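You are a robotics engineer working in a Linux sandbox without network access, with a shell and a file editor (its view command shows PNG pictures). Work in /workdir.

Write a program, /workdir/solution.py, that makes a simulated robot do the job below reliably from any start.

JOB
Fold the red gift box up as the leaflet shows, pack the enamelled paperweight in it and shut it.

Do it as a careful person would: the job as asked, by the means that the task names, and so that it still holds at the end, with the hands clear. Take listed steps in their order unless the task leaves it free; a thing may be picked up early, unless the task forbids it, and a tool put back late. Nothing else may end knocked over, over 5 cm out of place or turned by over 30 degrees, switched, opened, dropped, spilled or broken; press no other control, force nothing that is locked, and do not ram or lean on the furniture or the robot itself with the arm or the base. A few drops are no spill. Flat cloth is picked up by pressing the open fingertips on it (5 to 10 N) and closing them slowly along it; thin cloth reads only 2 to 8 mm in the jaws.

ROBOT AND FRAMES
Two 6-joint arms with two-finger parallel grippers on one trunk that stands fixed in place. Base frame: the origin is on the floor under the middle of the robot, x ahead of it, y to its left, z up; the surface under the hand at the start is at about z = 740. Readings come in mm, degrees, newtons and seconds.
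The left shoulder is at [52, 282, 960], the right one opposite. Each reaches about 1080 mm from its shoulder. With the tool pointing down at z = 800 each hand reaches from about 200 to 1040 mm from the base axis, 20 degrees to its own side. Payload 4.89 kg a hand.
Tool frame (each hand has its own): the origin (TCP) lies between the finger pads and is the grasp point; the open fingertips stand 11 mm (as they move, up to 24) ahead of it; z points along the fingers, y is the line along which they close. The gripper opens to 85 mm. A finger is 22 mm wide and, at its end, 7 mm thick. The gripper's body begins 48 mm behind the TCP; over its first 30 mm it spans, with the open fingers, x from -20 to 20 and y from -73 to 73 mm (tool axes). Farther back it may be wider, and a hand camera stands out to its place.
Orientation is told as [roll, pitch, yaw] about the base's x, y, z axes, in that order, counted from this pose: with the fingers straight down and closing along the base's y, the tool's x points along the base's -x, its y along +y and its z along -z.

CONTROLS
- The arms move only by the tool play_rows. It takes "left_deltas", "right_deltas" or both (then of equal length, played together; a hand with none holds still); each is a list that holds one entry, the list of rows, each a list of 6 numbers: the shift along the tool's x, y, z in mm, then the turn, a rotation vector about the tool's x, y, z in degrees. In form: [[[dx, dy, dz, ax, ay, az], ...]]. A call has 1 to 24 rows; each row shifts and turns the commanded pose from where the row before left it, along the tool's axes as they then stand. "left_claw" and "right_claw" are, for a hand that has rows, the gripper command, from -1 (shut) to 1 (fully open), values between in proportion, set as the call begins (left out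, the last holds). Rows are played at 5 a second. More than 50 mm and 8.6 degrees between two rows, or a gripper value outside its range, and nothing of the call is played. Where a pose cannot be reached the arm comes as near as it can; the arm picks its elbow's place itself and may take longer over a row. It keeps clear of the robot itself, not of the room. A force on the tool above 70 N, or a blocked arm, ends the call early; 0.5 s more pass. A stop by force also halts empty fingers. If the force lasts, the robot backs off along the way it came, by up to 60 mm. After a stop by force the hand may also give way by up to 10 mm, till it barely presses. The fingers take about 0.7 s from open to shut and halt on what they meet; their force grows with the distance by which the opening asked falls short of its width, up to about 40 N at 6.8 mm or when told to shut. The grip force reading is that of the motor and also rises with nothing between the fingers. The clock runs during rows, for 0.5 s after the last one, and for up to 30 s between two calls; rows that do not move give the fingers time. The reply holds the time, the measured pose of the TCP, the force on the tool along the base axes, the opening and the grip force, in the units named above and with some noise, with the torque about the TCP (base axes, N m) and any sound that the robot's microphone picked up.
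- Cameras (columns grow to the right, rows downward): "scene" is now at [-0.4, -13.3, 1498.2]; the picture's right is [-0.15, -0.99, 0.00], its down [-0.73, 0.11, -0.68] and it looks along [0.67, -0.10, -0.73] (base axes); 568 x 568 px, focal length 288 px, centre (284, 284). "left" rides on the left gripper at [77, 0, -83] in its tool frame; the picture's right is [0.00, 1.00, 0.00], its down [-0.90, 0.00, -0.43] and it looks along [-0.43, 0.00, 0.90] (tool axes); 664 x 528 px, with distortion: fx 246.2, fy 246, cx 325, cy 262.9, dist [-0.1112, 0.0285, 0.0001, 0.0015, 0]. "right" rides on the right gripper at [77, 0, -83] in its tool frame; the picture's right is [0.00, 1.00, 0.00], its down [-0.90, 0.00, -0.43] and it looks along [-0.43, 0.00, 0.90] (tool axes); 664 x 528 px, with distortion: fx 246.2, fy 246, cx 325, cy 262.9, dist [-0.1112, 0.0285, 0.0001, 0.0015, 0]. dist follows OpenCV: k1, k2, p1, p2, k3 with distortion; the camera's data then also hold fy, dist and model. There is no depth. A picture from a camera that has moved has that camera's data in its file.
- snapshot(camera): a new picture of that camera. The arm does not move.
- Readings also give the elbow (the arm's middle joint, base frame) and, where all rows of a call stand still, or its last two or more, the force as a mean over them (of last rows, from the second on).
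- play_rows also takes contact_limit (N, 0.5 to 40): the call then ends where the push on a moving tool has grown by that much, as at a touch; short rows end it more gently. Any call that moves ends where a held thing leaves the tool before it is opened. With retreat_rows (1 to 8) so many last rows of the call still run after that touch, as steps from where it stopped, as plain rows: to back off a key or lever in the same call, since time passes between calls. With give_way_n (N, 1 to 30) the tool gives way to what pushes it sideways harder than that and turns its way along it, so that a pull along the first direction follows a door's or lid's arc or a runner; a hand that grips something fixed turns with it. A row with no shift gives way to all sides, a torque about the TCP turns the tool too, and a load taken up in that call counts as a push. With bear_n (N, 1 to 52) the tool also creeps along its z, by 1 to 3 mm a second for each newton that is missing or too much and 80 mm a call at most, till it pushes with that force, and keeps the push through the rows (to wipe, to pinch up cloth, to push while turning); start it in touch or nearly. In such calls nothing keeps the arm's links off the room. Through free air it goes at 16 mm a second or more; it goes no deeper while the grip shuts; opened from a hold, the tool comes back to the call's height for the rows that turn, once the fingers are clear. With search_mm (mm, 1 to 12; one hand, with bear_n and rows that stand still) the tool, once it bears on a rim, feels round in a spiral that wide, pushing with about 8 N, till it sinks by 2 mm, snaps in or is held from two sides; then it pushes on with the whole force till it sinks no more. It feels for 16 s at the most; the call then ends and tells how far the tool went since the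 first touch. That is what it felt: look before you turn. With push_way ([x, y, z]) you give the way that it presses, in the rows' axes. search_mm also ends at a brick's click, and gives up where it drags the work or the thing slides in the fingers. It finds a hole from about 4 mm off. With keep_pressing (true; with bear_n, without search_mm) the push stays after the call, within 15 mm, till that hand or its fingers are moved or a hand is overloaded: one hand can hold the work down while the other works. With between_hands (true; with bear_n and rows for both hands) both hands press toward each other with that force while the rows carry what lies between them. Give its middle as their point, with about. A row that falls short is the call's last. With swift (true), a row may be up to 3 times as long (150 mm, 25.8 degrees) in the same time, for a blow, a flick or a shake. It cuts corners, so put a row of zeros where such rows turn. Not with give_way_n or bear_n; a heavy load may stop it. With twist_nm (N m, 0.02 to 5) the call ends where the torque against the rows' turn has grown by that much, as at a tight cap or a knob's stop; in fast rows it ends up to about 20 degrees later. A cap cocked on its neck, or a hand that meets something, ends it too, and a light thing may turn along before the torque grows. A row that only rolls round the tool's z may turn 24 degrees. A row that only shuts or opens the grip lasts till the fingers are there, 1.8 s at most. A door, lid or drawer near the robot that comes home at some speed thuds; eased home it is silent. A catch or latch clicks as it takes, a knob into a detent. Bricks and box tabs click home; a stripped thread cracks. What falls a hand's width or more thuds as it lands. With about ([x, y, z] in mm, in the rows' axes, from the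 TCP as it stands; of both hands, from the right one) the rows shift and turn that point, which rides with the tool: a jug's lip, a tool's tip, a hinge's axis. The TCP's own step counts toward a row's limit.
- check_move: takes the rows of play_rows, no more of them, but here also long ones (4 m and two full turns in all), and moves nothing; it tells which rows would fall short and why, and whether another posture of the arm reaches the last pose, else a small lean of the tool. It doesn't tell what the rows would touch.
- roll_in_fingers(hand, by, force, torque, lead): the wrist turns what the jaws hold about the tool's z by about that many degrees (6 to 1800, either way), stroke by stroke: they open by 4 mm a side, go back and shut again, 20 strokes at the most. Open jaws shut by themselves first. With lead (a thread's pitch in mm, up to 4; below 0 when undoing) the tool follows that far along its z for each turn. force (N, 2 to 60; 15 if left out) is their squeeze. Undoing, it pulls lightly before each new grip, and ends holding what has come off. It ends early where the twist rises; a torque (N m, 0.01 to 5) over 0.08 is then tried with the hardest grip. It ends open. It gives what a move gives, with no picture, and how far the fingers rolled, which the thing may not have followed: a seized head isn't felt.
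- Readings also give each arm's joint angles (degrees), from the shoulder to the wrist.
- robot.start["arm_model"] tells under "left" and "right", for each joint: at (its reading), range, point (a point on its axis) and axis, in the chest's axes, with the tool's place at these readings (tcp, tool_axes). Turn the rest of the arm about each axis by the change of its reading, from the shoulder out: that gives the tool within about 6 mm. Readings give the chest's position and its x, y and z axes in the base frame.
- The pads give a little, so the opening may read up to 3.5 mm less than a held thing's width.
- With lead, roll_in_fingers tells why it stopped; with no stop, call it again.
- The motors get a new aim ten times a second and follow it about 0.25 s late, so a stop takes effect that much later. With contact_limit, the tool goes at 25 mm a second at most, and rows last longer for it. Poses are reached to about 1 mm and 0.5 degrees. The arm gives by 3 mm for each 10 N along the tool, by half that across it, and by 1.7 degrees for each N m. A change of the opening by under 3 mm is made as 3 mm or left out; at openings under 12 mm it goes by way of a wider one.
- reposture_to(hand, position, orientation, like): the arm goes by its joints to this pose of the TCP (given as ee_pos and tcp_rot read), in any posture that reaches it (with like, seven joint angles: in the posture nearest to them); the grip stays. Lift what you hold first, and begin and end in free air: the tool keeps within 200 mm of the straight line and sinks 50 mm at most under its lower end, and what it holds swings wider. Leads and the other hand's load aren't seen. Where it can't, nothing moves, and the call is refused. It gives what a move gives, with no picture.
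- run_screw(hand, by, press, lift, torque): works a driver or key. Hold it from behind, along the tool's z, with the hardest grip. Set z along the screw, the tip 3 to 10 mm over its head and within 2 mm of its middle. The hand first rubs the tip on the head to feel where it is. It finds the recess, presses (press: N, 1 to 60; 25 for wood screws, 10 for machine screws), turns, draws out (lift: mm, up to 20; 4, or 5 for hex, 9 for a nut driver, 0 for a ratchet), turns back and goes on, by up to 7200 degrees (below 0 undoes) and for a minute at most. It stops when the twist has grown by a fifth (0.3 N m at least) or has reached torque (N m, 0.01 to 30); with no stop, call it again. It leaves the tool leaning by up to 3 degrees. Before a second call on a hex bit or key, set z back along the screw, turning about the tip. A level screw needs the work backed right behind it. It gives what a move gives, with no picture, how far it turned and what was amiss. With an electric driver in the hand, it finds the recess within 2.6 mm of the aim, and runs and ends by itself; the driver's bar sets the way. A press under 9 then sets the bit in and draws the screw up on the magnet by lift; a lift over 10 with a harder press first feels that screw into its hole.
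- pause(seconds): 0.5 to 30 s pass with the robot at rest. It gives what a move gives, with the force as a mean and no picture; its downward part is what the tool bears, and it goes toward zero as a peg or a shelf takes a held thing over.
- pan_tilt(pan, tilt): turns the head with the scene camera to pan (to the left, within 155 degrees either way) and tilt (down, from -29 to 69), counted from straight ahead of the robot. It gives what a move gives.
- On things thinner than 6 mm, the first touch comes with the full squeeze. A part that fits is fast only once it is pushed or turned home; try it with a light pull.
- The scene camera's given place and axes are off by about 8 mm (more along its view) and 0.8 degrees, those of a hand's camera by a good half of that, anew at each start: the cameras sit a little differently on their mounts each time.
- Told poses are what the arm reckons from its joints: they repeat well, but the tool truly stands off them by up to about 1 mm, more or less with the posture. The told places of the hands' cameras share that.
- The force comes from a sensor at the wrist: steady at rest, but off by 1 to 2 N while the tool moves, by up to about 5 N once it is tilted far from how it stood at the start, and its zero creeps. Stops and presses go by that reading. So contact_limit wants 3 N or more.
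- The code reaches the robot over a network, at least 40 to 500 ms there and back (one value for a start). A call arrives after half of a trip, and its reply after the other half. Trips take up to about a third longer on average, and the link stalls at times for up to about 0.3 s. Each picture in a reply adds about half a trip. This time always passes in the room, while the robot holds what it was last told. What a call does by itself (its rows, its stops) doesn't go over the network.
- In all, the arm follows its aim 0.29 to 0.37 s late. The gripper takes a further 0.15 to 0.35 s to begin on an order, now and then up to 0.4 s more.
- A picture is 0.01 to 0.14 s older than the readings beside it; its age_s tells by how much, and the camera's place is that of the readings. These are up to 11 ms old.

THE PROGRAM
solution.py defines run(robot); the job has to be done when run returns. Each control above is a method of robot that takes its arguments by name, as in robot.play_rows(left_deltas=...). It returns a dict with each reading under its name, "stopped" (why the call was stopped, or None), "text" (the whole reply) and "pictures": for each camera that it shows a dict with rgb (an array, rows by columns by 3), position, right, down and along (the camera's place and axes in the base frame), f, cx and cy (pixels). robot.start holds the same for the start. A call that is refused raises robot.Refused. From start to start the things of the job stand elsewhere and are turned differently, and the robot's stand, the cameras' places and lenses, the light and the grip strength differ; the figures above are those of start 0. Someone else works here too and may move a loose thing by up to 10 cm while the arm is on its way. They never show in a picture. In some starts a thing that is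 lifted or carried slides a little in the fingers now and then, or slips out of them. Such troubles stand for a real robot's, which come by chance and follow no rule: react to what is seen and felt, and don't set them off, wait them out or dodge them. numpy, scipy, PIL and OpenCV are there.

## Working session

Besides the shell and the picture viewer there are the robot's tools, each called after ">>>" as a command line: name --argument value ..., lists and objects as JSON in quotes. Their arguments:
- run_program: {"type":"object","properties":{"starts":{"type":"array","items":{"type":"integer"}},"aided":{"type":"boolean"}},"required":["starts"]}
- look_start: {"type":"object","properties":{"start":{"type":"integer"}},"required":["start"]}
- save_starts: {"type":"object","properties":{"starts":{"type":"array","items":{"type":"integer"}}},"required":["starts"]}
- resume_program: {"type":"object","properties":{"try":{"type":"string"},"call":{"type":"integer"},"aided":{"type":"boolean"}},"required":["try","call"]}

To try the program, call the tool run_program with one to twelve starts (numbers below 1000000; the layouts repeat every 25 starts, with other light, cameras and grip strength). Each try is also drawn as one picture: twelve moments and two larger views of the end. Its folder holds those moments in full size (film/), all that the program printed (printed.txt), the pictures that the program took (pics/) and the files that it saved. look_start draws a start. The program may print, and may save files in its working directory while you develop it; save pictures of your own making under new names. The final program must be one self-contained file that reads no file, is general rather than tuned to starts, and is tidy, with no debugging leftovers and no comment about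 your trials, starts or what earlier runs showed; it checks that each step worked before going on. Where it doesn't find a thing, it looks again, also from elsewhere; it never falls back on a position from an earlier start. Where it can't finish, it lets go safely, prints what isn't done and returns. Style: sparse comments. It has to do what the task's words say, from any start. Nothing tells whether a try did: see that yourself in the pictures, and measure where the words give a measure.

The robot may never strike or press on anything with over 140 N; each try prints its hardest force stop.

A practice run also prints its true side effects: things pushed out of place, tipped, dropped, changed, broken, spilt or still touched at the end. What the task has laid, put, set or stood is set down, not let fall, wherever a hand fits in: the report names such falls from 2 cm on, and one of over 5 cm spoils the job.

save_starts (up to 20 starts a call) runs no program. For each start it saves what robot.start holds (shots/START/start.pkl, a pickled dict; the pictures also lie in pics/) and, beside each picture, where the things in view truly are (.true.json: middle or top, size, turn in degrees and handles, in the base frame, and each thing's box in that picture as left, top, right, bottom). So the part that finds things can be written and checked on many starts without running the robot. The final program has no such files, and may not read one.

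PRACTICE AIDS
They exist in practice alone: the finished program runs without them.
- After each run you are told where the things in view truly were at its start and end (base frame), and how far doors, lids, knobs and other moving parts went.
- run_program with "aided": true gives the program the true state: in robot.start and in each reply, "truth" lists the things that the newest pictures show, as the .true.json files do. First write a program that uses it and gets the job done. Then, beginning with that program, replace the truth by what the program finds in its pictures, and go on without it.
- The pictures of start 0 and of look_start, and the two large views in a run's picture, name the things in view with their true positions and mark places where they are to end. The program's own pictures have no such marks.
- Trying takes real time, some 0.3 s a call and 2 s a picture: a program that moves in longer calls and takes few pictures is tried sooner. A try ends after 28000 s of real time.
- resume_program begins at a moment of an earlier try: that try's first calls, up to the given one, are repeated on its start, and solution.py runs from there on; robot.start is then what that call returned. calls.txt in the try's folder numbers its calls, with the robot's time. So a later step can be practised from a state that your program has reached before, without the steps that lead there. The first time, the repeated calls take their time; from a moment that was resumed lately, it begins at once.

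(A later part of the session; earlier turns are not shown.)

>>> run_program --starts '[170,171,172,173,174,175,176,186,187,192,193,212]'

```text
start 170: the program ran to its end; ended at 908 s after 453 calls; force stops 0; side effects: none; picture: runs/103_start170/film.png
truly, at the start (base frame, mm): red gift box middle [745.0, 104.0, 741.0], turned -21.0 degrees; enamelled paperweight middle [791.0, -202.0, 751.0], turned 82.0 degrees; red gift box inside top [746.0, 106.0, 743.0], turned -21.0 degrees; red gift box left lid wing middle [705.0, 285.0, 741.0], turned to 0.0 degrees (shut 90.0, open 0.0); red gift box left back ear middle [668.0, 218.0, 741.0], turned to 0.0 degrees (shut 90.0, open 0.0); red gift box lid flap middle [825.0, 309.0, 741.0], turned to 0.0 degrees (shut 90.0, open 0.0); red gift box lid middle [800.0, 245.0, 741.0], turned to -0.0 degrees (shut 90.0, open 0.0); red gift box back wall middle [774.0, 177.0, 741.0], turned to -0.0 degrees (shut 90.0, open 0.0); red gift box left side middle [640.0, 145.0, 741.0], turned to 0.0 degrees (shut 90.0, open 0.0); red gift box right lid wing middle [897.0, 211.0, 741.0], turned to 0.0 degrees (shut 90.0, open 0.0); red gift box right back ear middle [879.0, 136.0, 741.0], turned to 0.0 degrees (shut 90.0, open 0.0); red gift box left front ear middle [611.0, 70.0, 741.0], turned to -0.0 degrees (shut 90.0, open 0.0); red gift box inner wall middle [699.0, -15.0, 741.0], turned to -0.0 degrees (shut 90.0, open 0.0); red gift box wall top middle [708.0, 8.0, 741.0], turned to -0.0 degrees (shut 90.0, open 0.0); red gift box front wall middle [717.0, 31.0, 741.0], turned to -0.0 degrees (shut 90.0, open 0.0); red gift box right side middle [851.0, 63.0, 741.0], turned to 0.0 degrees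 (shut 90.0, open 0.0)
truly, at the end (base frame, mm): red gift box left lid wing middle [590.0, 75.0, 770.0], turned to 93.2 degrees (shut 90.0, open 0.0); red gift box left side middle [585.0, 70.0, 763.0], turned to 89.9 degrees (shut 90.0, open 0.0)
truly, parts that move: red gift box left lid wing turns from 90 (shut) to 0 (open) degrees: 0 at the start, -0.3 to 161.4 on the way, 93.2 at the end; red gift box left back ear turns from 90 (shut) to 0 (open) degrees: 0 at the start, -30.3 to 156.6 on the way, 89.3 at the end; red gift box lid flap turns from 90 (shut) to 0 (open) degrees: 0 at the start, -5.9 to 102.4 on the way, 87.2 at the end; red gift box lid turns from 90 (shut) to 0 (open) degrees: -0 at the start, -1.4 to 92.1 on the way, 92.1 at the end; red gift box back wall turns from 90 (shut) to 0 (open) degrees: -0 at the start, -0.1 to 91.5 on the way, 87 at the end; red gift box left side turns from 90 (shut) to 0 (open) degrees: 0 at the start, 0 to 147.1 on the way, 89.9 at the end; red gift box right lid wing turns from 90 (shut) to 0 (open) degrees: 0 at the start, 0 to 162.9 on the way, 94.2 at the end; red gift box right back ear turns from 90 (shut) to 0 (open) degrees: 0 at the start, -27.9 to 158.4 on the way, 89.4 at the end

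start 171: the program ran to its end; ended at 956 s after 468 calls; force stops 0; side effects: none; picture: runs/103_start171/film.png
truly, at the start (base frame, mm): red gift box middle [860.0, 49.0, 741.0], turned 129.0 degrees; enamelled paperweight middle [837.0, -333.0, 751.0], turned 128.0 degrees; red gift box inside top [859.0, 48.0, 743.0], turned 129.0 degrees; red gift box right back ear middle [729.0, 88.0, 741.0], turned to 0.0 degrees (shut 90.0, open 0.0); red gift box right lid wing middle [676.0, 32.0, 741.0], turned to 0.0 degrees (shut 90.0, open 0.0); red gift box right side middle [789.0, 137.0, 741.0], turned to 0.0 degrees (shut 90.0, open 0.0); red gift box right front ear middle [852.0, 187.0, 741.0], turned to -0.0 degrees (shut 90.0, open 0.0); red gift box lid middle [743.0, -46.0, 741.0], turned to -0.0 degrees (shut 90.0, open 0.0); red gift box back wall middle [799.0, 0.0, 741.0], turned to -0.0 degrees (shut 90.0, open 0.0); red gift box lid flap middle [689.0, -89.0, 741.0], turned to 0.0 degrees (shut 90.0, open 0.0)
truly, at the end (base frame, mm): 
truly, parts that move: red gift box right back ear turns from 90 (shut) to 0 (open) degrees: 0 at the start, -34.5 to 156.5 on the way, 89.3 at the end; red gift box right lid wing turns from 90 (shut) to 0 (open) degrees: 0 at the start, -1 to 166 on the way, 96.5 at the end; red gift box right side turns from 90 (shut) to 0 (open) degrees: 0 at the start, 0 to 148 on the way, 89.4 at the end; red gift box right front ear turns from 90 (shut) to 0 (open) degrees: -0 at the start, -34.5 to 157.9 on the way, 89.5 at the end; red gift box lid turns from 90 (shut) to 0 (open) degrees: -0 at the start, -2.8 to 92.3 on the way, 92.3 at the end; red gift box back wall turns from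 90 (shut) to 0 (open) degrees: -0 at the start, -0.4 to 91.2 on the way, 87 at the end; red gift box lid flap turns from 90 (shut) to 0 (open) degrees: 0 at the start, -3.7 to 112.7 on the way, 87.1 at the end; red gift box front wall turns from 90 (shut) to 0 (open) degrees: -0 at the start, -0 to 90.6 on the way, 89.3 at the end

start 172: the program ran to its end; ended at 986 s after 523 calls; force stops 0; side effects: none; picture: runs/103_start172/film.png
truly, at the start (base frame, mm): red gift box middle [743.0, -82.0, 741.0], turned -174.0 degrees; enamelled paperweight middle [684.0, -392.0, 751.0], turned 135.0 degrees; red gift box inside top [743.0, -83.0, 743.0], turned -174.0 degrees; red gift box right front ear middle [622.0, -14.0, 741.0], turned to -0.0 degrees (shut 90.0, open 0.0); red gift box inner wall middle [730.0, 45.0, 741.0], turned to -0.0 degrees (shut 90.0, open 0.0); red gift box right lid wing middle [658.0, -246.0, 741.0], turned to 0.0 degrees (shut 90.0, open 0.0); red gift box wall top middle [732.0, 21.0, 741.0], turned to -0.0 degrees (shut 90.0, open 0.0); red gift box front wall middle [735.0, -4.0, 741.0], turned to -0.0 degrees (shut 90.0, open 0.0); red gift box right back ear middle [639.0, -171.0, 741.0], turned to 0.0 degrees (shut 90.0, open 0.0); red gift box lid flap middle [767.0, -300.0, 741.0], turned to 0.0 degrees (shut 90.0, open 0.0); red gift box right side middle [631.0, -94.0, 741.0], turned to 0.0 degrees (shut 90.0, open 0.0); red gift box lid middle [759.0, -232.0, 741.0], turned to -0.0 degrees (shut 90.0, open 0.0); red gift box left front ear middle [847.0, 10.0, 741.0], turned to -0.0 degrees (shut 90.0, open 0.0); red gift box back wall middle [752.0, -160.0, 741.0], turned to -0.0 degrees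 (shut 90.0, open 0.0)
truly, at the end (base frame, mm): red gift box middle [683.0, 6.0, 741.0], turned -179.0 degrees; enamelled paperweight middle [684.0, 7.0, 754.0], turned 1.0 degrees; red gift box inside top [683.0, 4.0, 743.0], turned -179.0 degrees; red gift box right lid wing middle [599.0, -142.0, 780.0], turned to 92.7 degrees (shut 90.0, open 0.0); red gift box lid flap middle [687.0, -196.0, 796.0], turned to 58.0 degrees (shut 90.0, open 0.0); red gift box lid middle [686.0, -142.0, 764.0], turned to 5.6 degrees (shut 90.0, open 0.0)
truly, parts that move: red gift box right front ear turns from 90 (shut) to 0 (open) degrees: -0 at the start, -34.5 to 156.1 on the way, 89.5 at the end; red gift box inner wall turns from 90 (shut) to 0 (open) degrees: -0 at the start, -1 to 109.1 on the way, 96.1 at the end; red gift box right lid wing turns from 90 (shut) to 0 (open) degrees: 0 at the start, 0 to 159.4 on the way, 92.7 at the end; red gift box wall top turns from 90 (shut) to 0 (open) degrees: -0 at the start, -0.6 to 98.4 on the way, 82.8 at the end; red gift box front wall turns from 90 (shut) to 0 (open) degrees: -0 at the start, -0.1 to 90.6 on the way, 89.3 at the end; red gift box right back ear turns from 90 (shut) to 0 (open) degrees: 0 at the start, -34.5 to 157.9 on the way, 90.8 at the end; red gift box lid flap turns from 90 (shut) to 0 (open) degrees: 0 at the start, -4.2 to 102.1 on the way, 58 at the end; red gift box right side turns from 90 (shut) to 0 (open) degrees: 0 at the start, 0 to 148 on the way, 88.7 at the end
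shut: the box is not seen where it should be
shut: the box is not to be seen
shut: the holding hand found no firm card
shut: the holding hand found no firm card
shut: the holding hand found no firm card
Not done: shut

start 173: the program ran to its end; ended at 828 s after 456 calls; force stops 0; side effects: none; picture: runs/103_start173/film.png
truly, at the start (base frame, mm): red gift box middle [753.0, 86.0, 741.0], turned 33.0 degrees; enamelled paperweight middle [682.0, -225.0, 751.0], turned -107.0 degrees; red gift box inside top [752.0, 87.0, 743.0], turned 33.0 degrees; red gift box lid flap middle [633.0, 270.0, 741.0], turned to 0.0 degrees (shut 90.0, open 0.0); red gift box left lid wing middle [583.0, 159.0, 741.0], turned to 0.0 degrees (shut 90.0, open 0.0); red gift box lid middle [670.0, 213.0, 741.0], turned to -0.0 degrees (shut 90.0, open 0.0); red gift box left front ear middle [702.0, -43.0, 741.0], turned to -0.0 degrees (shut 90.0, open 0.0); red gift box back wall middle [710.0, 152.0, 741.0], turned to -0.0 degrees (shut 90.0, open 0.0); red gift box left back ear middle [616.0, 90.0, 741.0], turned to 0.0 degrees (shut 90.0, open 0.0); red gift box left side middle [658.0, 24.0, 741.0], turned to 0.0 degrees (shut 90.0, open 0.0); red gift box right lid wing middle [755.0, 271.0, 741.0], turned to 0.0 degrees (shut 90.0, open 0.0); red gift box right back ear middle [805.0, 212.0, 741.0], turned to 0.0 degrees (shut 90.0, open 0.0); red gift box inner wall middle [822.0, -21.0, 741.0], turned to -0.0 degrees (shut 90.0, open 0.0); red gift box wall top middle [809.0, -1.0, 741.0], turned to -0.0 degrees (shut 90.0, open 0.0); red gift box front wall middle [795.0, 20.0, 741.0], turned to -0.0 degrees (shut 90.0, open 0.0); red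 gift box right side middle [848.0, 147.0, 741.0], turned to 0.0 degrees (shut 90.0, open 0.0)
truly, at the end (base frame, mm): red gift box left lid wing middle [589.0, 70.0, 769.0], turned to 90.7 degrees (shut 90.0, open 0.0); red gift box left side middle [584.0, 65.0, 763.0], turned to 89.7 degrees (shut 90.0, open 0.0); red gift box back wall middle [673.0, 126.0, 763.0], turned to 87.0 degrees (shut 90.0, open 0.0)
truly, parts that move: red gift box lid flap turns from 90 (shut) to 0 (open) degrees: 0 at the start, -6 to 106.7 on the way, 86.5 at the end; red gift box left lid wing turns from 90 (shut) to 0 (open) degrees: 0 at the start, -0.2 to 156.7 on the way, 90.7 at the end; red gift box lid turns from 90 (shut) to 0 (open) degrees: -0 at the start, -3.6 to 93 on the way, 93 at the end; red gift box left front ear turns from 90 (shut) to 0 (open) degrees: -0 at the start, -39.8 to 157.5 on the way, 89.5 at the end; red gift box back wall turns from 90 (shut) to 0 (open) degrees: -0 at the start, -0.1 to 90.9 on the way, 87 at the end; red gift box left back ear turns from 90 (shut) to 0 (open) degrees: 0 at the start, -39.8 to 155.6 on the way, 89.3 at the end; red gift box left side turns from 90 (shut) to 0 (open) degrees: 0 at the start, 0 to 149.2 on the way, 89.7 at the end; red gift box right lid wing turns from 90 (shut) to 0 (open) degrees: 0 at the start, 0 to 147.6 on the way, 87.3 at the end

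start 174: the program ran to its end; ended at 846 s after 449 calls; force stops 0; side effects: none; picture: runs/103_start174/film.png
truly, at the start (base frame, mm): red gift box middle [767.0, 109.0, 741.0], turned -118.0 degrees; enamelled paperweight middle [823.0, -263.0, 751.0], turned 164.0 degrees; red gift box inside top [769.0, 108.0, 743.0], turned -118.0 degrees; red gift box inner wall middle [655.0, 169.0, 741.0], turned to -0.0 degrees (shut 90.0, open 0.0); red gift box wall top middle [676.0, 158.0, 741.0], turned to -0.0 degrees (shut 90.0, open 0.0); red gift box front wall middle [698.0, 146.0, 741.0], turned to -0.0 degrees (shut 90.0, open 0.0); red gift box right front ear middle [643.0, 47.0, 741.0], turned to -0.0 degrees (shut 90.0, open 0.0); red gift box left front ear middle [749.0, 247.0, 741.0], turned to -0.0 degrees (shut 90.0, open 0.0); red gift box right side middle [714.0, 9.0, 741.0], turned to 0.0 degrees (shut 90.0, open 0.0); red gift box right back ear middle [783.0, -27.0, 741.0], turned to 0.0 degrees (shut 90.0, open 0.0); red gift box left side middle [820.0, 209.0, 741.0], turned to 0.0 degrees (shut 90.0, open 0.0); red gift box right lid wing middle [855.0, -54.0, 741.0], turned to 0.0 degrees (shut 90.0, open 0.0); red gift box back wall middle [836.0, 72.0, 741.0], turned to -0.0 degrees (shut 90.0, open 0.0)
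truly, at the end (base frame, mm): 
truly, parts that move: red gift box inner wall turns from 90 (shut) to 0 (open) degrees: -0 at the start, -0 to 108.5 on the way, 97.4 at the end; red gift box wall top turns from 90 (shut) to 0 (open) degrees: -0 at the start, -0.5 to 98.4 on the way, 81.5 at the end; red gift box front wall turns from 90 (shut) to 0 (open) degrees: -0 at the start, -0.2 to 90.7 on the way, 89.4 at the end; red gift box right front ear turns from 90 (shut) to 0 (open) degrees: -0 at the start, -32.9 to 156.9 on the way, 89.5 at the end; red gift box left front ear turns from 90 (shut) to 0 (open) degrees: -0 at the start, -27.9 to 155.8 on the way, 89.5 at the end; red gift box right side turns from 90 (shut) to 0 (open) degrees: 0 at the start, 0 to 147.6 on the way, 89 at the end; red gift box right back ear turns from 90 (shut) to 0 (open) degrees: 0 at the start, -32.9 to 158.2 on the way, 89.4 at the end; red gift box left side turns from 90 (shut) to 0 (open) degrees: 0 at the start, -0.8 to 146.4 on the way, 89.8 at the end

start 175: the program ran to its end; ended at 877 s after 453 calls; force stops 0; side effects: none; picture: runs/103_start175/film.png
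truly, at the start (base frame, mm): red gift box middle [761.0, 145.0, 741.0], turned -38.0 degrees; enamelled paperweight middle [756.0, -298.0, 751.0], turned 126.0 degrees; red gift box inside top [762.0, 146.0, 743.0], turned -38.0 degrees; red gift box left front ear middle [622.0, 151.0, 741.0], turned to -0.0 degrees (shut 90.0, open 0.0); red gift box left side middle [671.0, 214.0, 741.0], turned to 0.0 degrees (shut 90.0, open 0.0); red gift box left back ear middle [719.0, 275.0, 741.0], turned to 0.0 degrees (shut 90.0, open 0.0); red gift box wall top middle [698.0, 63.0, 741.0], turned to -0.0 degrees (shut 90.0, open 0.0); red gift box inner wall middle [683.0, 44.0, 741.0], turned to -0.0 degrees (shut 90.0, open 0.0); red gift box front wall middle [713.0, 83.0, 741.0], turned to -0.0 degrees (shut 90.0, open 0.0); red gift box left lid wing middle [773.0, 329.0, 741.0], turned to 0.0 degrees (shut 90.0, open 0.0); red gift box back wall middle [808.0, 207.0, 741.0], turned to -0.0 degrees (shut 90.0, open 0.0); red gift box right front ear middle [801.0, 12.0, 741.0], turned to -0.0 degrees (shut 90.0, open 0.0); red gift box lid middle [853.0, 265.0, 741.0], turned to -0.0 degrees (shut 90.0, open 0.0); red gift box right side middle [850.0, 76.0, 741.0], turned to 0.0 degrees (shut 90.0, open 0.0)
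truly, at the end (base frame, mm): red gift box middle [678.0, 64.0, 741.0], turned -2.0 degrees; red gift box left lid wing middle [592.0, 72.0, 769.0], turned to 94.4 degrees (shut 90.0, open 0.0); red gift box left side middle [586.0, 67.0, 763.0], turned to 90.1 degrees (shut 90.0, open 0.0)
truly, parts that move: red gift box left front ear turns from 90 (shut) to 0 (open) degrees: -0 at the start, -41 to 155.9 on the way, 89.5 at the end; red gift box left side turns from 90 (shut) to 0 (open) degrees: 0 at the start, 0 to 149.5 on the way, 90.1 at the end; red gift box left back ear turns from 90 (shut) to 0 (open) degrees: 0 at the start, -40.9 to 156.1 on the way, 89.3 at the end; red gift box wall top turns from 90 (shut) to 0 (open) degrees: -0 at the start, -0.5 to 98.3 on the way, 84.5 at the end; red gift box inner wall turns from 90 (shut) to 0 (open) degrees: -0 at the start, -0.9 to 106.7 on the way, 94.5 at the end; red gift box front wall turns from 90 (shut) to 0 (open) degrees: -0 at the start, -0 to 90.7 on the way, 89.3 at the end; red gift box left lid wing turns from 90 (shut) to 0 (open) degrees: 0 at the start, -0.6 to 163.5 on the way, 94.4 at the end; red gift box back wall turns from 90 (shut) to 0 (open) degrees: -0 at the start, -0.3 to 90.6 on the way, 87 at the end

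start 176: the program ran to its end; ended at 1099 s after 525 calls; force stops 0; side effects: none; picture: runs/103_start176/film.png
truly, at the start (base frame, mm): red gift box middle [696.0, 65.0, 741.0], turned 149.0 degrees; enamelled paperweight middle [751.0, -250.0, 751.0], turned -161.0 degrees; red gift box inside top [695.0, 63.0, 743.0], turned 149.0 degrees; red gift box right front ear middle [641.0, 192.0, 741.0], turned to -0.0 degrees (shut 90.0, open 0.0); red gift box inner wall middle [762.0, 174.0, 741.0], turned to -0.0 degrees (shut 90.0, open 0.0); red gift box wall top middle [749.0, 153.0, 741.0], turned to -0.0 degrees (shut 90.0, open 0.0); red gift box front wall middle [737.0, 132.0, 741.0], turned to -0.0 degrees (shut 90.0, open 0.0); red gift box right side middle [599.0, 124.0, 741.0], turned to 0.0 degrees (shut 90.0, open 0.0); red gift box left front ear middle [834.0, 75.0, 741.0], turned to -0.0 degrees (shut 90.0, open 0.0); red gift box lid flap middle [582.0, -123.0, 741.0], turned to 0.0 degrees (shut 90.0, open 0.0); red gift box right back ear middle [559.0, 57.0, 741.0], turned to 0.0 degrees (shut 90.0, open 0.0); red gift box back wall middle [655.0, -2.0, 741.0], turned to -0.0 degrees (shut 90.0, open 0.0); red gift box left side middle [793.0, 6.0, 741.0], turned to 0.0 degrees (shut 90.0, open 0.0); red gift box lid middle [618.0, -64.0, 741.0], turned to -0.0 degrees (shut 90.0, open 0.0); red gift box right lid wing middle [529.0, -14.0, 741.0], turned to 0.0 degrees (shut 90.0, open 0.0); red gift box left lid wing middle [704.0, -120.0, 741.0], turned to 0.0 degrees (shut 90.0, open 0.0)
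truly, at the end (base frame, mm): red gift box middle [682.0, 52.0, 741.0], turned 4.0 degrees; enamelled paperweight middle [751.0, -250.0, 751.0], turned -161.0 degrees; red gift box inside top [682.0, 53.0, 743.0], turned 4.0 degrees; red gift box lid flap middle [672.0, 213.0, 856.0], turned to 57.7 degrees (shut 90.0, open 0.0); red gift box left lid wing middle [588.0, 164.0, 818.0], turned to 92.6 degrees (shut 90.0, open 0.0); red gift box lid middle [674.0, 178.0, 805.0], turned to 0.4 degrees (shut 90.0, open 0.0); red gift box left back ear middle [611.0, 100.0, 763.0], turned to 90.4 degrees (shut 90.0, open 0.0)
truly, parts that move: red gift box right front ear turns from 90 (shut) to 0 (open) degrees: -0 at the start, -37 to 155.1 on the way, 89.5 at the end; red gift box inner wall turns from 90 (shut) to 0 (open) degrees: -0 at the start, -0.7 to 108.9 on the way, 96.4 at the end; red gift box wall top turns from 90 (shut) to 0 (open) degrees: -0 at the start, -0.6 to 98.5 on the way, 82.6 at the end; red gift box front wall turns from 90 (shut) to 0 (open) degrees: -0 at the start, -0.1 to 90.6 on the way, 89.4 at the end; red gift box right side turns from 90 (shut) to 0 (open) degrees: 0 at the start, 0 to 148.6 on the way, 88.7 at the end; red gift box left front ear turns from 90 (shut) to 0 (open) degrees: -0 at the start, -27.9 to 158.1 on the way, 89.5 at the end; red gift box lid flap turns from 90 (shut) to 0 (open) degrees: 0 at the start, -6.4 to 101.5 on the way, 57.7 at the end; red gift box right back ear turns from 90 (shut) to 0 (open) degrees: 0 at the start, -36.9 to 154.7 on the way, 89.1 at the end
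flap: the flap sprang back
flap: the box is not to be seen
flap: the box is not to be seen
flap: the box is not to be seen
flap: the box is not to be seen
Not done: flap, pack, shut

start 186: the program ran to its end; ended at 756 s after 445 calls; force stops 0; side effects: none; picture: runs/103_start186/film.png
truly, at the start (base frame, mm): red gift box middle [495.0, 101.0, 741.0], turned -11.0 degrees; enamelled paperweight middle [499.0, -238.0, 751.0], turned 11.0 degrees; red gift box inside top [496.0, 102.0, 743.0], turned -11.0 degrees; red gift box right lid wing middle [624.0, 233.0, 741.0], turned to 0.0 degrees (shut 90.0, open 0.0); red gift box right back ear middle [621.0, 156.0, 741.0], turned to 0.0 degrees (shut 90.0, open 0.0); red gift box lid middle [523.0, 249.0, 741.0], turned to -0.0 degrees (shut 90.0, open 0.0); red gift box lid flap middle [536.0, 317.0, 741.0], turned to 0.0 degrees (shut 90.0, open 0.0); red gift box back wall middle [510.0, 178.0, 741.0], turned to -0.0 degrees (shut 90.0, open 0.0); red gift box right side middle [607.0, 80.0, 741.0], turned to 0.0 degrees (shut 90.0, open 0.0); red gift box left lid wing middle [423.0, 271.0, 741.0], turned to 0.0 degrees (shut 90.0, open 0.0); box leaflet middle [872.0, 4.0, 873.0], turned -91.0 degrees; red gift box left back ear middle [399.0, 198.0, 741.0], turned to 0.0 degrees (shut 90.0, open 0.0); red gift box right front ear middle [592.0, 1.0, 741.0], turned to -0.0 degrees (shut 90.0, open 0.0); red gift box front wall middle [481.0, 24.0, 741.0], turned to -0.0 degrees (shut 90.0, open 0.0); red gift box inner wall middle [472.0, -25.0, 741.0], turned to -0.0 degrees (shut 90.0, open 0.0); red gift box left side middle [384.0, 122.0, 741.0], turned to 0.0 degrees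 (shut 90.0, open 0.0)
truly, at the end (base frame, mm): red gift box back wall middle [513.0, 154.0, 763.0], turned to 87.0 degrees (shut 90.0, open 0.0); red gift box left lid wing middle [417.0, 122.0, 770.0], turned to 93.8 degrees (shut 90.0, open 0.0); red gift box lid middle [501.0, 105.0, 785.0], turned to 92.2 degrees (shut 90.0, open 0.0); red gift box left side middle [410.0, 119.0, 763.0], turned to 89.1 degrees (shut 90.0, open 0.0); red gift box wall top middle [487.0, 46.0, 785.0], turned to 82.5 degrees (shut 90.0, open 0.0); red gift box lid flap middle [489.0, 54.0, 769.0], turned to 87.1 degrees (shut 90.0, open 0.0); red gift box inner wall middle [488.0, 50.0, 764.0], turned to 96.5 degrees (shut 90.0, open 0.0); red gift box front wall middle [486.0, 43.0, 763.0], turned to 89.3 degrees (shut 90.0, open 0.0); red gift box right side middle [589.0, 76.0, 763.0], turned to 89.5 degrees (shut 90.0, open 0.0)
truly, parts that move: red gift box right lid wing turns from 90 (shut) to 0 (open) degrees: 0 at the start, 0 to 162.3 on the way, 93.9 at the end; red gift box right back ear turns from 90 (shut) to 0 (open) degrees: 0 at the start, -26.4 to 158.9 on the way, 89.3 at the end; red gift box lid turns from 90 (shut) to 0 (open) degrees: -0 at the start, -4.2 to 92.2 on the way, 92.2 at the end; red gift box lid flap turns from 90 (shut) to 0 (open) degrees: 0 at the start, -11.7 to 102.5 on the way, 87.1 at the end; red gift box back wall turns from 90 (shut) to 0 (open) degrees: -0 at the start, -0.1 to 91.6 on the way, 87 at the end; red gift box right side turns from 90 (shut) to 0 (open) degrees: 0 at the start, 0 to 145.5 on the way, 89.5 at the end; red gift box left lid wing turns from 90 (shut) to 0 (open) degrees: 0 at the start, -0.6 to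 162.3 on the way, 93.8 at the end; red gift box left back ear turns from 90 (shut) to 0 (open) degrees: 0 at the start, -41.8 to 159.3 on the way, 89.3 at the end

start 187: the program ran to its end; ended at 877 s after 465 calls; force stops 0; side effects: none; picture: runs/103_start187/film.png
truly, at the start (base frame, mm): red gift box middle [392.0, 5.0, 741.0], turned 17.0 degrees; enamelled paperweight middle [424.0, -205.0, 751.0], turned -6.0 degrees; red gift box inside top [392.0, 7.0, 743.0], turned 17.0 degrees; box leaflet middle [702.0, 28.0, 873.0], turned -109.0 degrees; red gift box right back ear middle [477.0, 113.0, 741.0], turned to 0.0 degrees (shut 90.0, open 0.0); red gift box right side middle [500.0, 39.0, 741.0], turned to 0.0 degrees (shut 90.0, open 0.0); red gift box right lid wing middle [444.0, 182.0, 741.0], turned to 0.0 degrees (shut 90.0, open 0.0); red gift box right front ear middle [524.0, -38.0, 741.0], turned to -0.0 degrees (shut 90.0, open 0.0); red gift box back wall middle [369.0, 80.0, 741.0], turned to -0.0 degrees (shut 90.0, open 0.0); red gift box lid middle [347.0, 149.0, 741.0], turned to -0.0 degrees (shut 90.0, open 0.0); red gift box inner wall middle [430.0, -117.0, 741.0], turned to -0.0 degrees (shut 90.0, open 0.0); red gift box front wall middle [416.0, -70.0, 741.0], turned to -0.0 degrees (shut 90.0, open 0.0); red gift box lid flap middle [327.0, 215.0, 741.0], turned to 0.0 degrees (shut 90.0, open 0.0); red gift box wall top middle [423.0, -93.0, 741.0], turned to -0.0 degrees (shut 90.0, open 0.0); red gift box left back ear middle [261.0, 45.0, 741.0], turned to 0.0 degrees (shut 90.0, open 0.0); red gift box left lid wing middle [249.0, 121.0, 741.0], turned to 0.0 degrees (shut 90.0, open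 0.0)
truly, at the end (base frame, mm): red gift box middle [522.0, 209.0, 741.0], turned -2.0 degrees; red gift box back wall middle [524.0, 267.0, 763.0], turned to 87.0 degrees (shut 90.0, open 0.0); red gift box lid middle [522.0, 216.0, 785.0], turned to 92.0 degrees (shut 90.0, open 0.0); red gift box left lid wing middle [435.0, 216.0, 770.0], turned to 90.3 degrees (shut 90.0, open 0.0); red gift box left side middle [430.0, 212.0, 763.0], turned to 89.6 degrees (shut 90.0, open 0.0); red gift box wall top middle [520.0, 155.0, 785.0], turned to 84.4 degrees (shut 90.0, open 0.0); red gift box lid flap middle [520.0, 164.0, 769.0], turned to 87.3 degrees (shut 90.0, open 0.0); red gift box inner wall middle [520.0, 159.0, 764.0], turned to 94.6 degrees (shut 90.0, open 0.0); red gift box front wall middle [520.0, 152.0, 763.0], turned to 89.3 degrees (shut 90.0, open 0.0); red gift box right side middle [613.0, 206.0, 763.0], turned to 89.8 degrees (shut 90.0, open 0.0)
truly, parts that move: red gift box right back ear turns from 90 (shut) to 0 (open) degrees: 0 at the start, -34.4 to 158.1 on the way, 89.3 at the end; red gift box right side turns from 90 (shut) to 0 (open) degrees: 0 at the start, 0 to 148 on the way, 89.8 at the end; red gift box right lid wing turns from 90 (shut) to 0 (open) degrees: 0 at the start, 0 to 160 on the way, 92.9 at the end; red gift box right front ear turns from 90 (shut) to 0 (open) degrees: -0 at the start, -34.5 to 153.2 on the way, 89.5 at the end; red gift box back wall turns from 90 (shut) to 0 (open) degrees: -0 at the start, -0.1 to 90.7 on the way, 87 at the end; red gift box lid turns from 90 (shut) to 0 (open) degrees: -0 at the start, -3.7 to 92 on the way, 92 at the end; red gift box inner wall turns from 90 (shut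) to 0 (open) degrees: -0 at the start, -0.7 to 109 on the way, 94.6 at the end; red gift box front wall turns from 90 (shut) to 0 (open) degrees: -0 at the start, -0.4 to 90.6 on the way, 89.3 at the end

start 192: the program ran to its end; ended at 1078 s after 520 calls; force stops 0; side effects: none; picture: runs/103_start192/film.png
truly, at the start (base frame, mm): red gift box middle [361.0, 124.0, 741.0], turned -38.0 degrees; enamelled paperweight middle [399.0, -149.0, 751.0], turned 18.0 degrees; red gift box inside top [362.0, 126.0, 743.0], turned -38.0 degrees; box leaflet middle [703.0, 72.0, 873.0], turned -75.0 degrees; red gift box lid flap middle [497.0, 297.0, 741.0], turned to 0.0 degrees (shut 90.0, open 0.0); red gift box right lid wing middle [536.0, 181.0, 741.0], turned to 0.0 degrees (shut 90.0, open 0.0); red gift box lid middle [455.0, 243.0, 741.0], turned to -0.0 degrees (shut 90.0, open 0.0); red gift box right side middle [449.0, 54.0, 741.0], turned to 0.0 degrees (shut 90.0, open 0.0); red gift box right front ear middle [399.0, -9.0, 741.0], turned to -0.0 degrees (shut 90.0, open 0.0); red gift box right back ear middle [497.0, 115.0, 741.0], turned to 0.0 degrees (shut 90.0, open 0.0); red gift box left lid wing middle [376.0, 308.0, 741.0], turned to 0.0 degrees (shut 90.0, open 0.0); red gift box back wall middle [409.0, 186.0, 741.0], turned to -0.0 degrees (shut 90.0, open 0.0); red gift box left back ear middle [320.0, 255.0, 741.0], turned to 0.0 degrees (shut 90.0, open 0.0)
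truly, at the end (base frame, mm): red gift box middle [472.0, 341.0, 741.0], turned 2.0 degrees; enamelled paperweight middle [399.0, -149.0, 751.0], turned 18.0 degrees; red gift box inside top [472.0, 342.0, 743.0], turned 2.0 degrees; red gift box lid flap middle [466.0, 500.0, 859.0], turned to 56.3 degrees (shut 90.0, open 0.0); red gift box left lid wing middle [382.0, 454.0, 820.0], turned to 92.3 degrees (shut 90.0, open 0.0); red gift box lid middle [468.0, 466.0, 807.0], turned to 0.5 degrees (shut 90.0, open 0.0); red gift box right lid wing middle [556.0, 460.0, 820.0], turned to 85.9 degrees (shut 90.0, open 0.0); red gift box wall top middle [474.0, 287.0, 785.0], turned to 86.8 degrees (shut 90.0, open 0.0); red gift box left back ear middle [403.0, 391.0, 763.0], turned to 90.6 degrees (shut 90.0, open 0.0); red gift box left side middle [381.0, 337.0, 763.0], turned to 90.0 degrees (shut 90.0, open 0.0); red gift box back wall middle [469.0, 413.0, 756.0], turned to 43.2 degrees (shut 90.0, open 0.0); red gift box inner wall middle [474.0, 291.0, 764.0], turned to 92.2 degrees (shut 90.0, open 0.0); red gift box front wall middle [474.0, 284.0, 763.0], turned to 89.3 degrees (shut 90.0, open 0.0); red gift box right back ear middle [537.0, 396.0, 763.0], turned to 91.3 degrees (shut 90.0, open 0.0); red gift box right side middle [564.0, 344.0, 763.0], turned to 89.8 degrees (shut 90.0, open 0.0)
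truly, parts that move: red gift box lid flap turns from 90 (shut) to 0 (open) degrees: 0 at the start, -6.6 to 101.4 on the way, 56.3 at the end; red gift box right lid wing turns from 90 (shut) to 0 (open) degrees: 0 at the start, -0.1 to 146.8 on the way, 85.9 at the end; red gift box lid turns from 90 (shut) to 0 (open) degrees: -0 at the start, -3.2 to 7.9 on the way, 0.5 at the end; red gift box right side turns from 90 (shut) to 0 (open) degrees: 0 at the start, 0 to 144.5 on the way, 89.8 at the end; red gift box right front ear turns from 90 (shut) to 0 (open) degrees: -0 at the start, -23.8 to 158.3 on the way, 89.5 at the end; red gift box right back ear turns from 90 (shut) to 0 (open) degrees: 0 at the start, -23.7 to 158.5 on the way, 91.3 at the end; red gift box left lid wing turns from 90 (shut) to 0 (open) degrees: 0 at the start, -0.7 to 158 on the way, 92.3 at the end; red gift box back wall turns from 90 (shut) to 0 (open) degrees: -0 at the start, -0.1 to 91.5 on the way, 43.2 at the end
flap: the flap sprang back
flap: the box is not to be seen
flap: the box is not to be seen
flap: the box is not to be seen
flap: the box is not to be seen
Not done: flap, pack, shut

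start 193: the program ran to its end; ended at 842 s after 459 calls; force stops 0; side effects: none; picture: runs/103_start193/film.png
truly, at the start (base frame, mm): red gift box middle [446.0, 128.0, 741.0], turned -37.0 degrees; enamelled paperweight middle [544.0, -141.0, 751.0], turned -38.0 degrees; red gift box inside top [447.0, 130.0, 743.0], turned -37.0 degrees; red gift box right front ear middle [488.0, -4.0, 741.0], turned to -0.0 degrees (shut 90.0, open 0.0); red gift box lid flap middle [578.0, 304.0, 741.0], turned to 0.0 degrees (shut 90.0, open 0.0); red gift box right side middle [537.0, 60.0, 741.0], turned to 0.0 degrees (shut 90.0, open 0.0); red gift box right lid wing middle [620.0, 190.0, 741.0], turned to 0.0 degrees (shut 90.0, open 0.0); red gift box lid middle [537.0, 249.0, 741.0], turned to -0.0 degrees (shut 90.0, open 0.0); box leaflet middle [822.0, 110.0, 873.0], turned -102.0 degrees; red gift box inner wall middle [369.0, 26.0, 741.0], turned to -0.0 degrees (shut 90.0, open 0.0); red gift box wall top middle [384.0, 46.0, 741.0], turned to -0.0 degrees (shut 90.0, open 0.0); red gift box front wall middle [399.0, 66.0, 741.0], turned to -0.0 degrees (shut 90.0, open 0.0); red gift box left lid wing middle [456.0, 313.0, 741.0], turned to 0.0 degrees (shut 90.0, open 0.0); red gift box right back ear middle [583.0, 122.0, 741.0], turned to 0.0 degrees (shut 90.0, open 0.0); red gift box back wall middle [493.0, 191.0, 741.0], turned to -0.0 degrees (shut 90.0, open 0.0); red gift box left back ear middle [402.0, 258.0, 741.0], turned to 0.0 degrees (shut 90.0, open 0.0)
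truly, at the end (base frame, mm): red gift box back wall middle [536.0, 196.0, 763.0], turned to 87.0 degrees (shut 90.0, open 0.0); red gift box lid middle [534.0, 145.0, 785.0], turned to 92.4 degrees (shut 90.0, open 0.0); red gift box left side middle [442.0, 141.0, 763.0], turned to 90.1 degrees (shut 90.0, open 0.0); red gift box wall top middle [531.0, 84.0, 785.0], turned to 83.8 degrees (shut 90.0, open 0.0); red gift box lid flap middle [532.0, 93.0, 768.0], turned to 86.9 degrees (shut 90.0, open 0.0); red gift box inner wall middle [532.0, 88.0, 764.0], turned to 95.2 degrees (shut 90.0, open 0.0); red gift box right side middle [625.0, 134.0, 763.0], turned to 89.0 degrees (shut 90.0, open 0.0); red gift box front wall middle [531.0, 81.0, 763.0], turned to 89.3 degrees (shut 90.0, open 0.0)
truly, parts that move: red gift box right front ear turns from 90 (shut) to 0 (open) degrees: -0 at the start, -27.7 to 160.5 on the way, 89.5 at the end; red gift box lid flap turns from 90 (shut) to 0 (open) degrees: 0 at the start, -9.8 to 104 on the way, 86.9 at the end; red gift box right side turns from 90 (shut) to 0 (open) degrees: 0 at the start, 0 to 145.9 on the way, 89 at the end; red gift box right lid wing turns from 90 (shut) to 0 (open) degrees: 0 at the start, -0.2 to 163.1 on the way, 94.4 at the end; red gift box lid turns from 90 (shut) to 0 (open) degrees: -0 at the start, -0.7 to 92.4 on the way, 92.4 at the end; red gift box inner wall turns from 90 (shut) to 0 (open) degrees: -0 at the start, -0 to 109.3 on the way, 95.2 at the end; red gift box wall top turns from 90 (shut) to 0 (open) degrees: -0 at the start, -0.6 to 98.5 on the way, 83.8 at the end; red gift box front wall turns from 90 (shut) to 0 (open) degrees: -0 at the start, -0.2 to 90.7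 on the way, 89.3 at the end

start 212: the program ran to its end; ended at 818 s after 462 calls; force stops 0; side effects: none; picture: runs/103_start212/film.png
truly, at the start (base frame, mm): red gift box middle [392.0, 5.0, 741.0], turned 17.0 degrees; enamelled paperweight middle [424.0, -205.0, 751.0], turned -6.0 degrees; red gift box inside top [392.0, 6.0, 743.0], turned 17.0 degrees; box leaflet middle [702.0, 27.0, 873.0], turned -109.0 degrees; red gift box right back ear middle [477.0, 113.0, 741.0], turned to 0.0 degrees (shut 90.0, open 0.0); red gift box right side middle [500.0, 39.0, 741.0], turned to 0.0 degrees (shut 90.0, open 0.0); red gift box right lid wing middle [444.0, 182.0, 741.0], turned to 0.0 degrees (shut 90.0, open 0.0); red gift box right front ear middle [524.0, -38.0, 741.0], turned to -0.0 degrees (shut 90.0, open 0.0); red gift box back wall middle [369.0, 80.0, 741.0], turned to -0.0 degrees (shut 90.0, open 0.0); red gift box lid middle [347.0, 149.0, 741.0], turned to -0.0 degrees (shut 90.0, open 0.0); red gift box front wall middle [416.0, -70.0, 741.0], turned to -0.0 degrees (shut 90.0, open 0.0); red gift box lid flap middle [327.0, 215.0, 741.0], turned to 0.0 degrees (shut 90.0, open 0.0); red gift box wall top middle [423.0, -94.0, 741.0], turned to -0.0 degrees (shut 90.0, open 0.0); red gift box inner wall middle [430.0, -117.0, 741.0], turned to -0.0 degrees (shut 90.0, open 0.0); red gift box left back ear middle [261.0, 45.0, 741.0], turned to 0.0 degrees (shut 90.0, open 0.0); red gift box left lid wing middle [249.0, 121.0, 741.0], turned to 0.0 degrees (shut 90.0, open 0.0)
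truly, at the end (base frame, mm): red gift box back wall middle [522.0, 264.0, 763.0], turned to 87.0 degrees (shut 90.0, open 0.0); red gift box lid middle [521.0, 214.0, 785.0], turned to 92.4 degrees (shut 90.0, open 0.0); red gift box left side middle [429.0, 208.0, 763.0], turned to 89.0 degrees (shut 90.0, open 0.0); red gift box wall top middle [521.0, 153.0, 785.0], turned to 81.7 degrees (shut 90.0, open 0.0); red gift box left front ear middle [456.0, 154.0, 763.0], turned to 89.5 degrees (shut 90.0, open 0.0); red gift box lid flap middle [521.0, 161.0, 768.0], turned to 87.0 degrees (shut 90.0, open 0.0); red gift box inner wall middle [521.0, 157.0, 764.0], turned to 97.2 degrees (shut 90.0, open 0.0); red gift box front wall middle [521.0, 150.0, 763.0], turned to 89.4 degrees (shut 90.0, open 0.0); red gift box right side middle [613.0, 205.0, 763.0], turned to 89.9 degrees (shut 90.0, open 0.0)
truly, parts that move: red gift box right back ear turns from 90 (shut) to 0 (open) degrees: 0 at the start, -28 to 157.6 on the way, 89.3 at the end; red gift box right side turns from 90 (shut) to 0 (open) degrees: 0 at the start, 0 to 146.6 on the way, 89.9 at the end; red gift box right lid wing turns from 90 (shut) to 0 (open) degrees: 0 at the start, -0.1 to 159.6 on the way, 92.5 at the end; red gift box right front ear turns from 90 (shut) to 0 (open) degrees: -0 at the start, -28 to 156.9 on the way, 89.5 at the end; red gift box back wall turns from 90 (shut) to 0 (open) degrees: -0 at the start, -0.1 to 91.2 on the way, 87 at the end; red gift box lid turns from 90 (shut) to 0 (open) degrees: -0 at the start, -0.3 to 92.4 on the way, 92.4 at the end; red gift box front wall turns from 90 (shut) to 0 (open) degrees: -0 at the start, -0.1 to 90.7 on the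 way, 89.4 at the end; red gift box lid flap turns from 90 (shut) to 0 (open) degrees: 0 at the start, -5.4 to 111.7 on the way, 87 at the end
```

```bash
cd /workdir && cat > tmp/seq.py <<'E'
import sys,glob,cv2,numpy as np
d=sys.argv[1]; a,b=int(sys.argv[2]),int(sys.argv[3])
fs=[f for f in sorted(glob.glob(f'runs/{d}/pics/*.png')) if a<=int(f.split('/')[-1][:3])<=b][:18]
ims=[]
for f in fs:
    im=cv2.resize(cv2.imread(f),(332,264)); cv2.putText(im,f.split('/')[-1],(4,14),0,.5,(0,255,255),1); ims.append(im)
while len(ims)%6: ims.append(np.zeros_like(ims[0]))
cv2.imwrite('tmp/a.png',np.vstack([np.hstack(ims[i:i+6]) for i in range(0,len(ims),6)]))
E
for s in 172 176 192; do ls runs/103_start$s/pics/*.png | awk -F/ '{print $NF}' | sed 's/.png//' | tail -52 | tr '\n' ' '; echo; done; python3 tmp/seq.py 103_start172 370 520
```

```text
208_left 217_left 226_left 235_left 243_right 281_right 289_left 307_left 312_right 322_left 343_left 347_left 369_left 373_left 387_left 393_right 398_scene 401_right 405_right 407_right 409_right 422_right 425_right 428_right 430_right 443_right 446_right 449_scene 452_right 456_scene 460_right 464_scene 468_right 473_left 476_scene 479_right 484_right 487_scene 490_right 493_scene 496_right 498_right 509_right 514_right 526_scene 529_right 532_right 543_scene 546_left 550_scene 554_left 559_right 
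348_left 370_left 373_left 388_left 396_scene 399_left 403_scene 407_left 411_scene 415_left 420_left 423_scene 426_left 431_right 434_scene 437_left 440_scene 443_left 447_scene 451_left 455_scene 459_left 464_left 467_scene 470_left 475_right 478_scene 481_left 484_scene 487_left 491_scene 495_left 499_scene 503_left 508_left 511_scene 514_left 519_right 522_scene 525_left 528_scene 531_left 535_scene 539_left 543_scene 547_left 552_left 555_scene 558_left 563_right 566_scene 569_left 
384_left 406_left 409_left 423_left 431_scene 433_left 436_scene 439_left 442_scene 445_left 449_left 452_scene 454_left 458_right 461_scene 463_left 465_scene 467_left 470_scene 473_left 476_scene 479_left 483_left 486_scene 488_left 492_right 495_scene 497_left 499_scene 501_left 504_scene 507_left 510_scene 513_left 517_left 520_scene 522_left 526_right 529_scene 531_left 533_scene 535_left 538_scene 541_left 544_scene 547_left 551_left 554_scene 556_left 560_right 563_scene 565_left 
```

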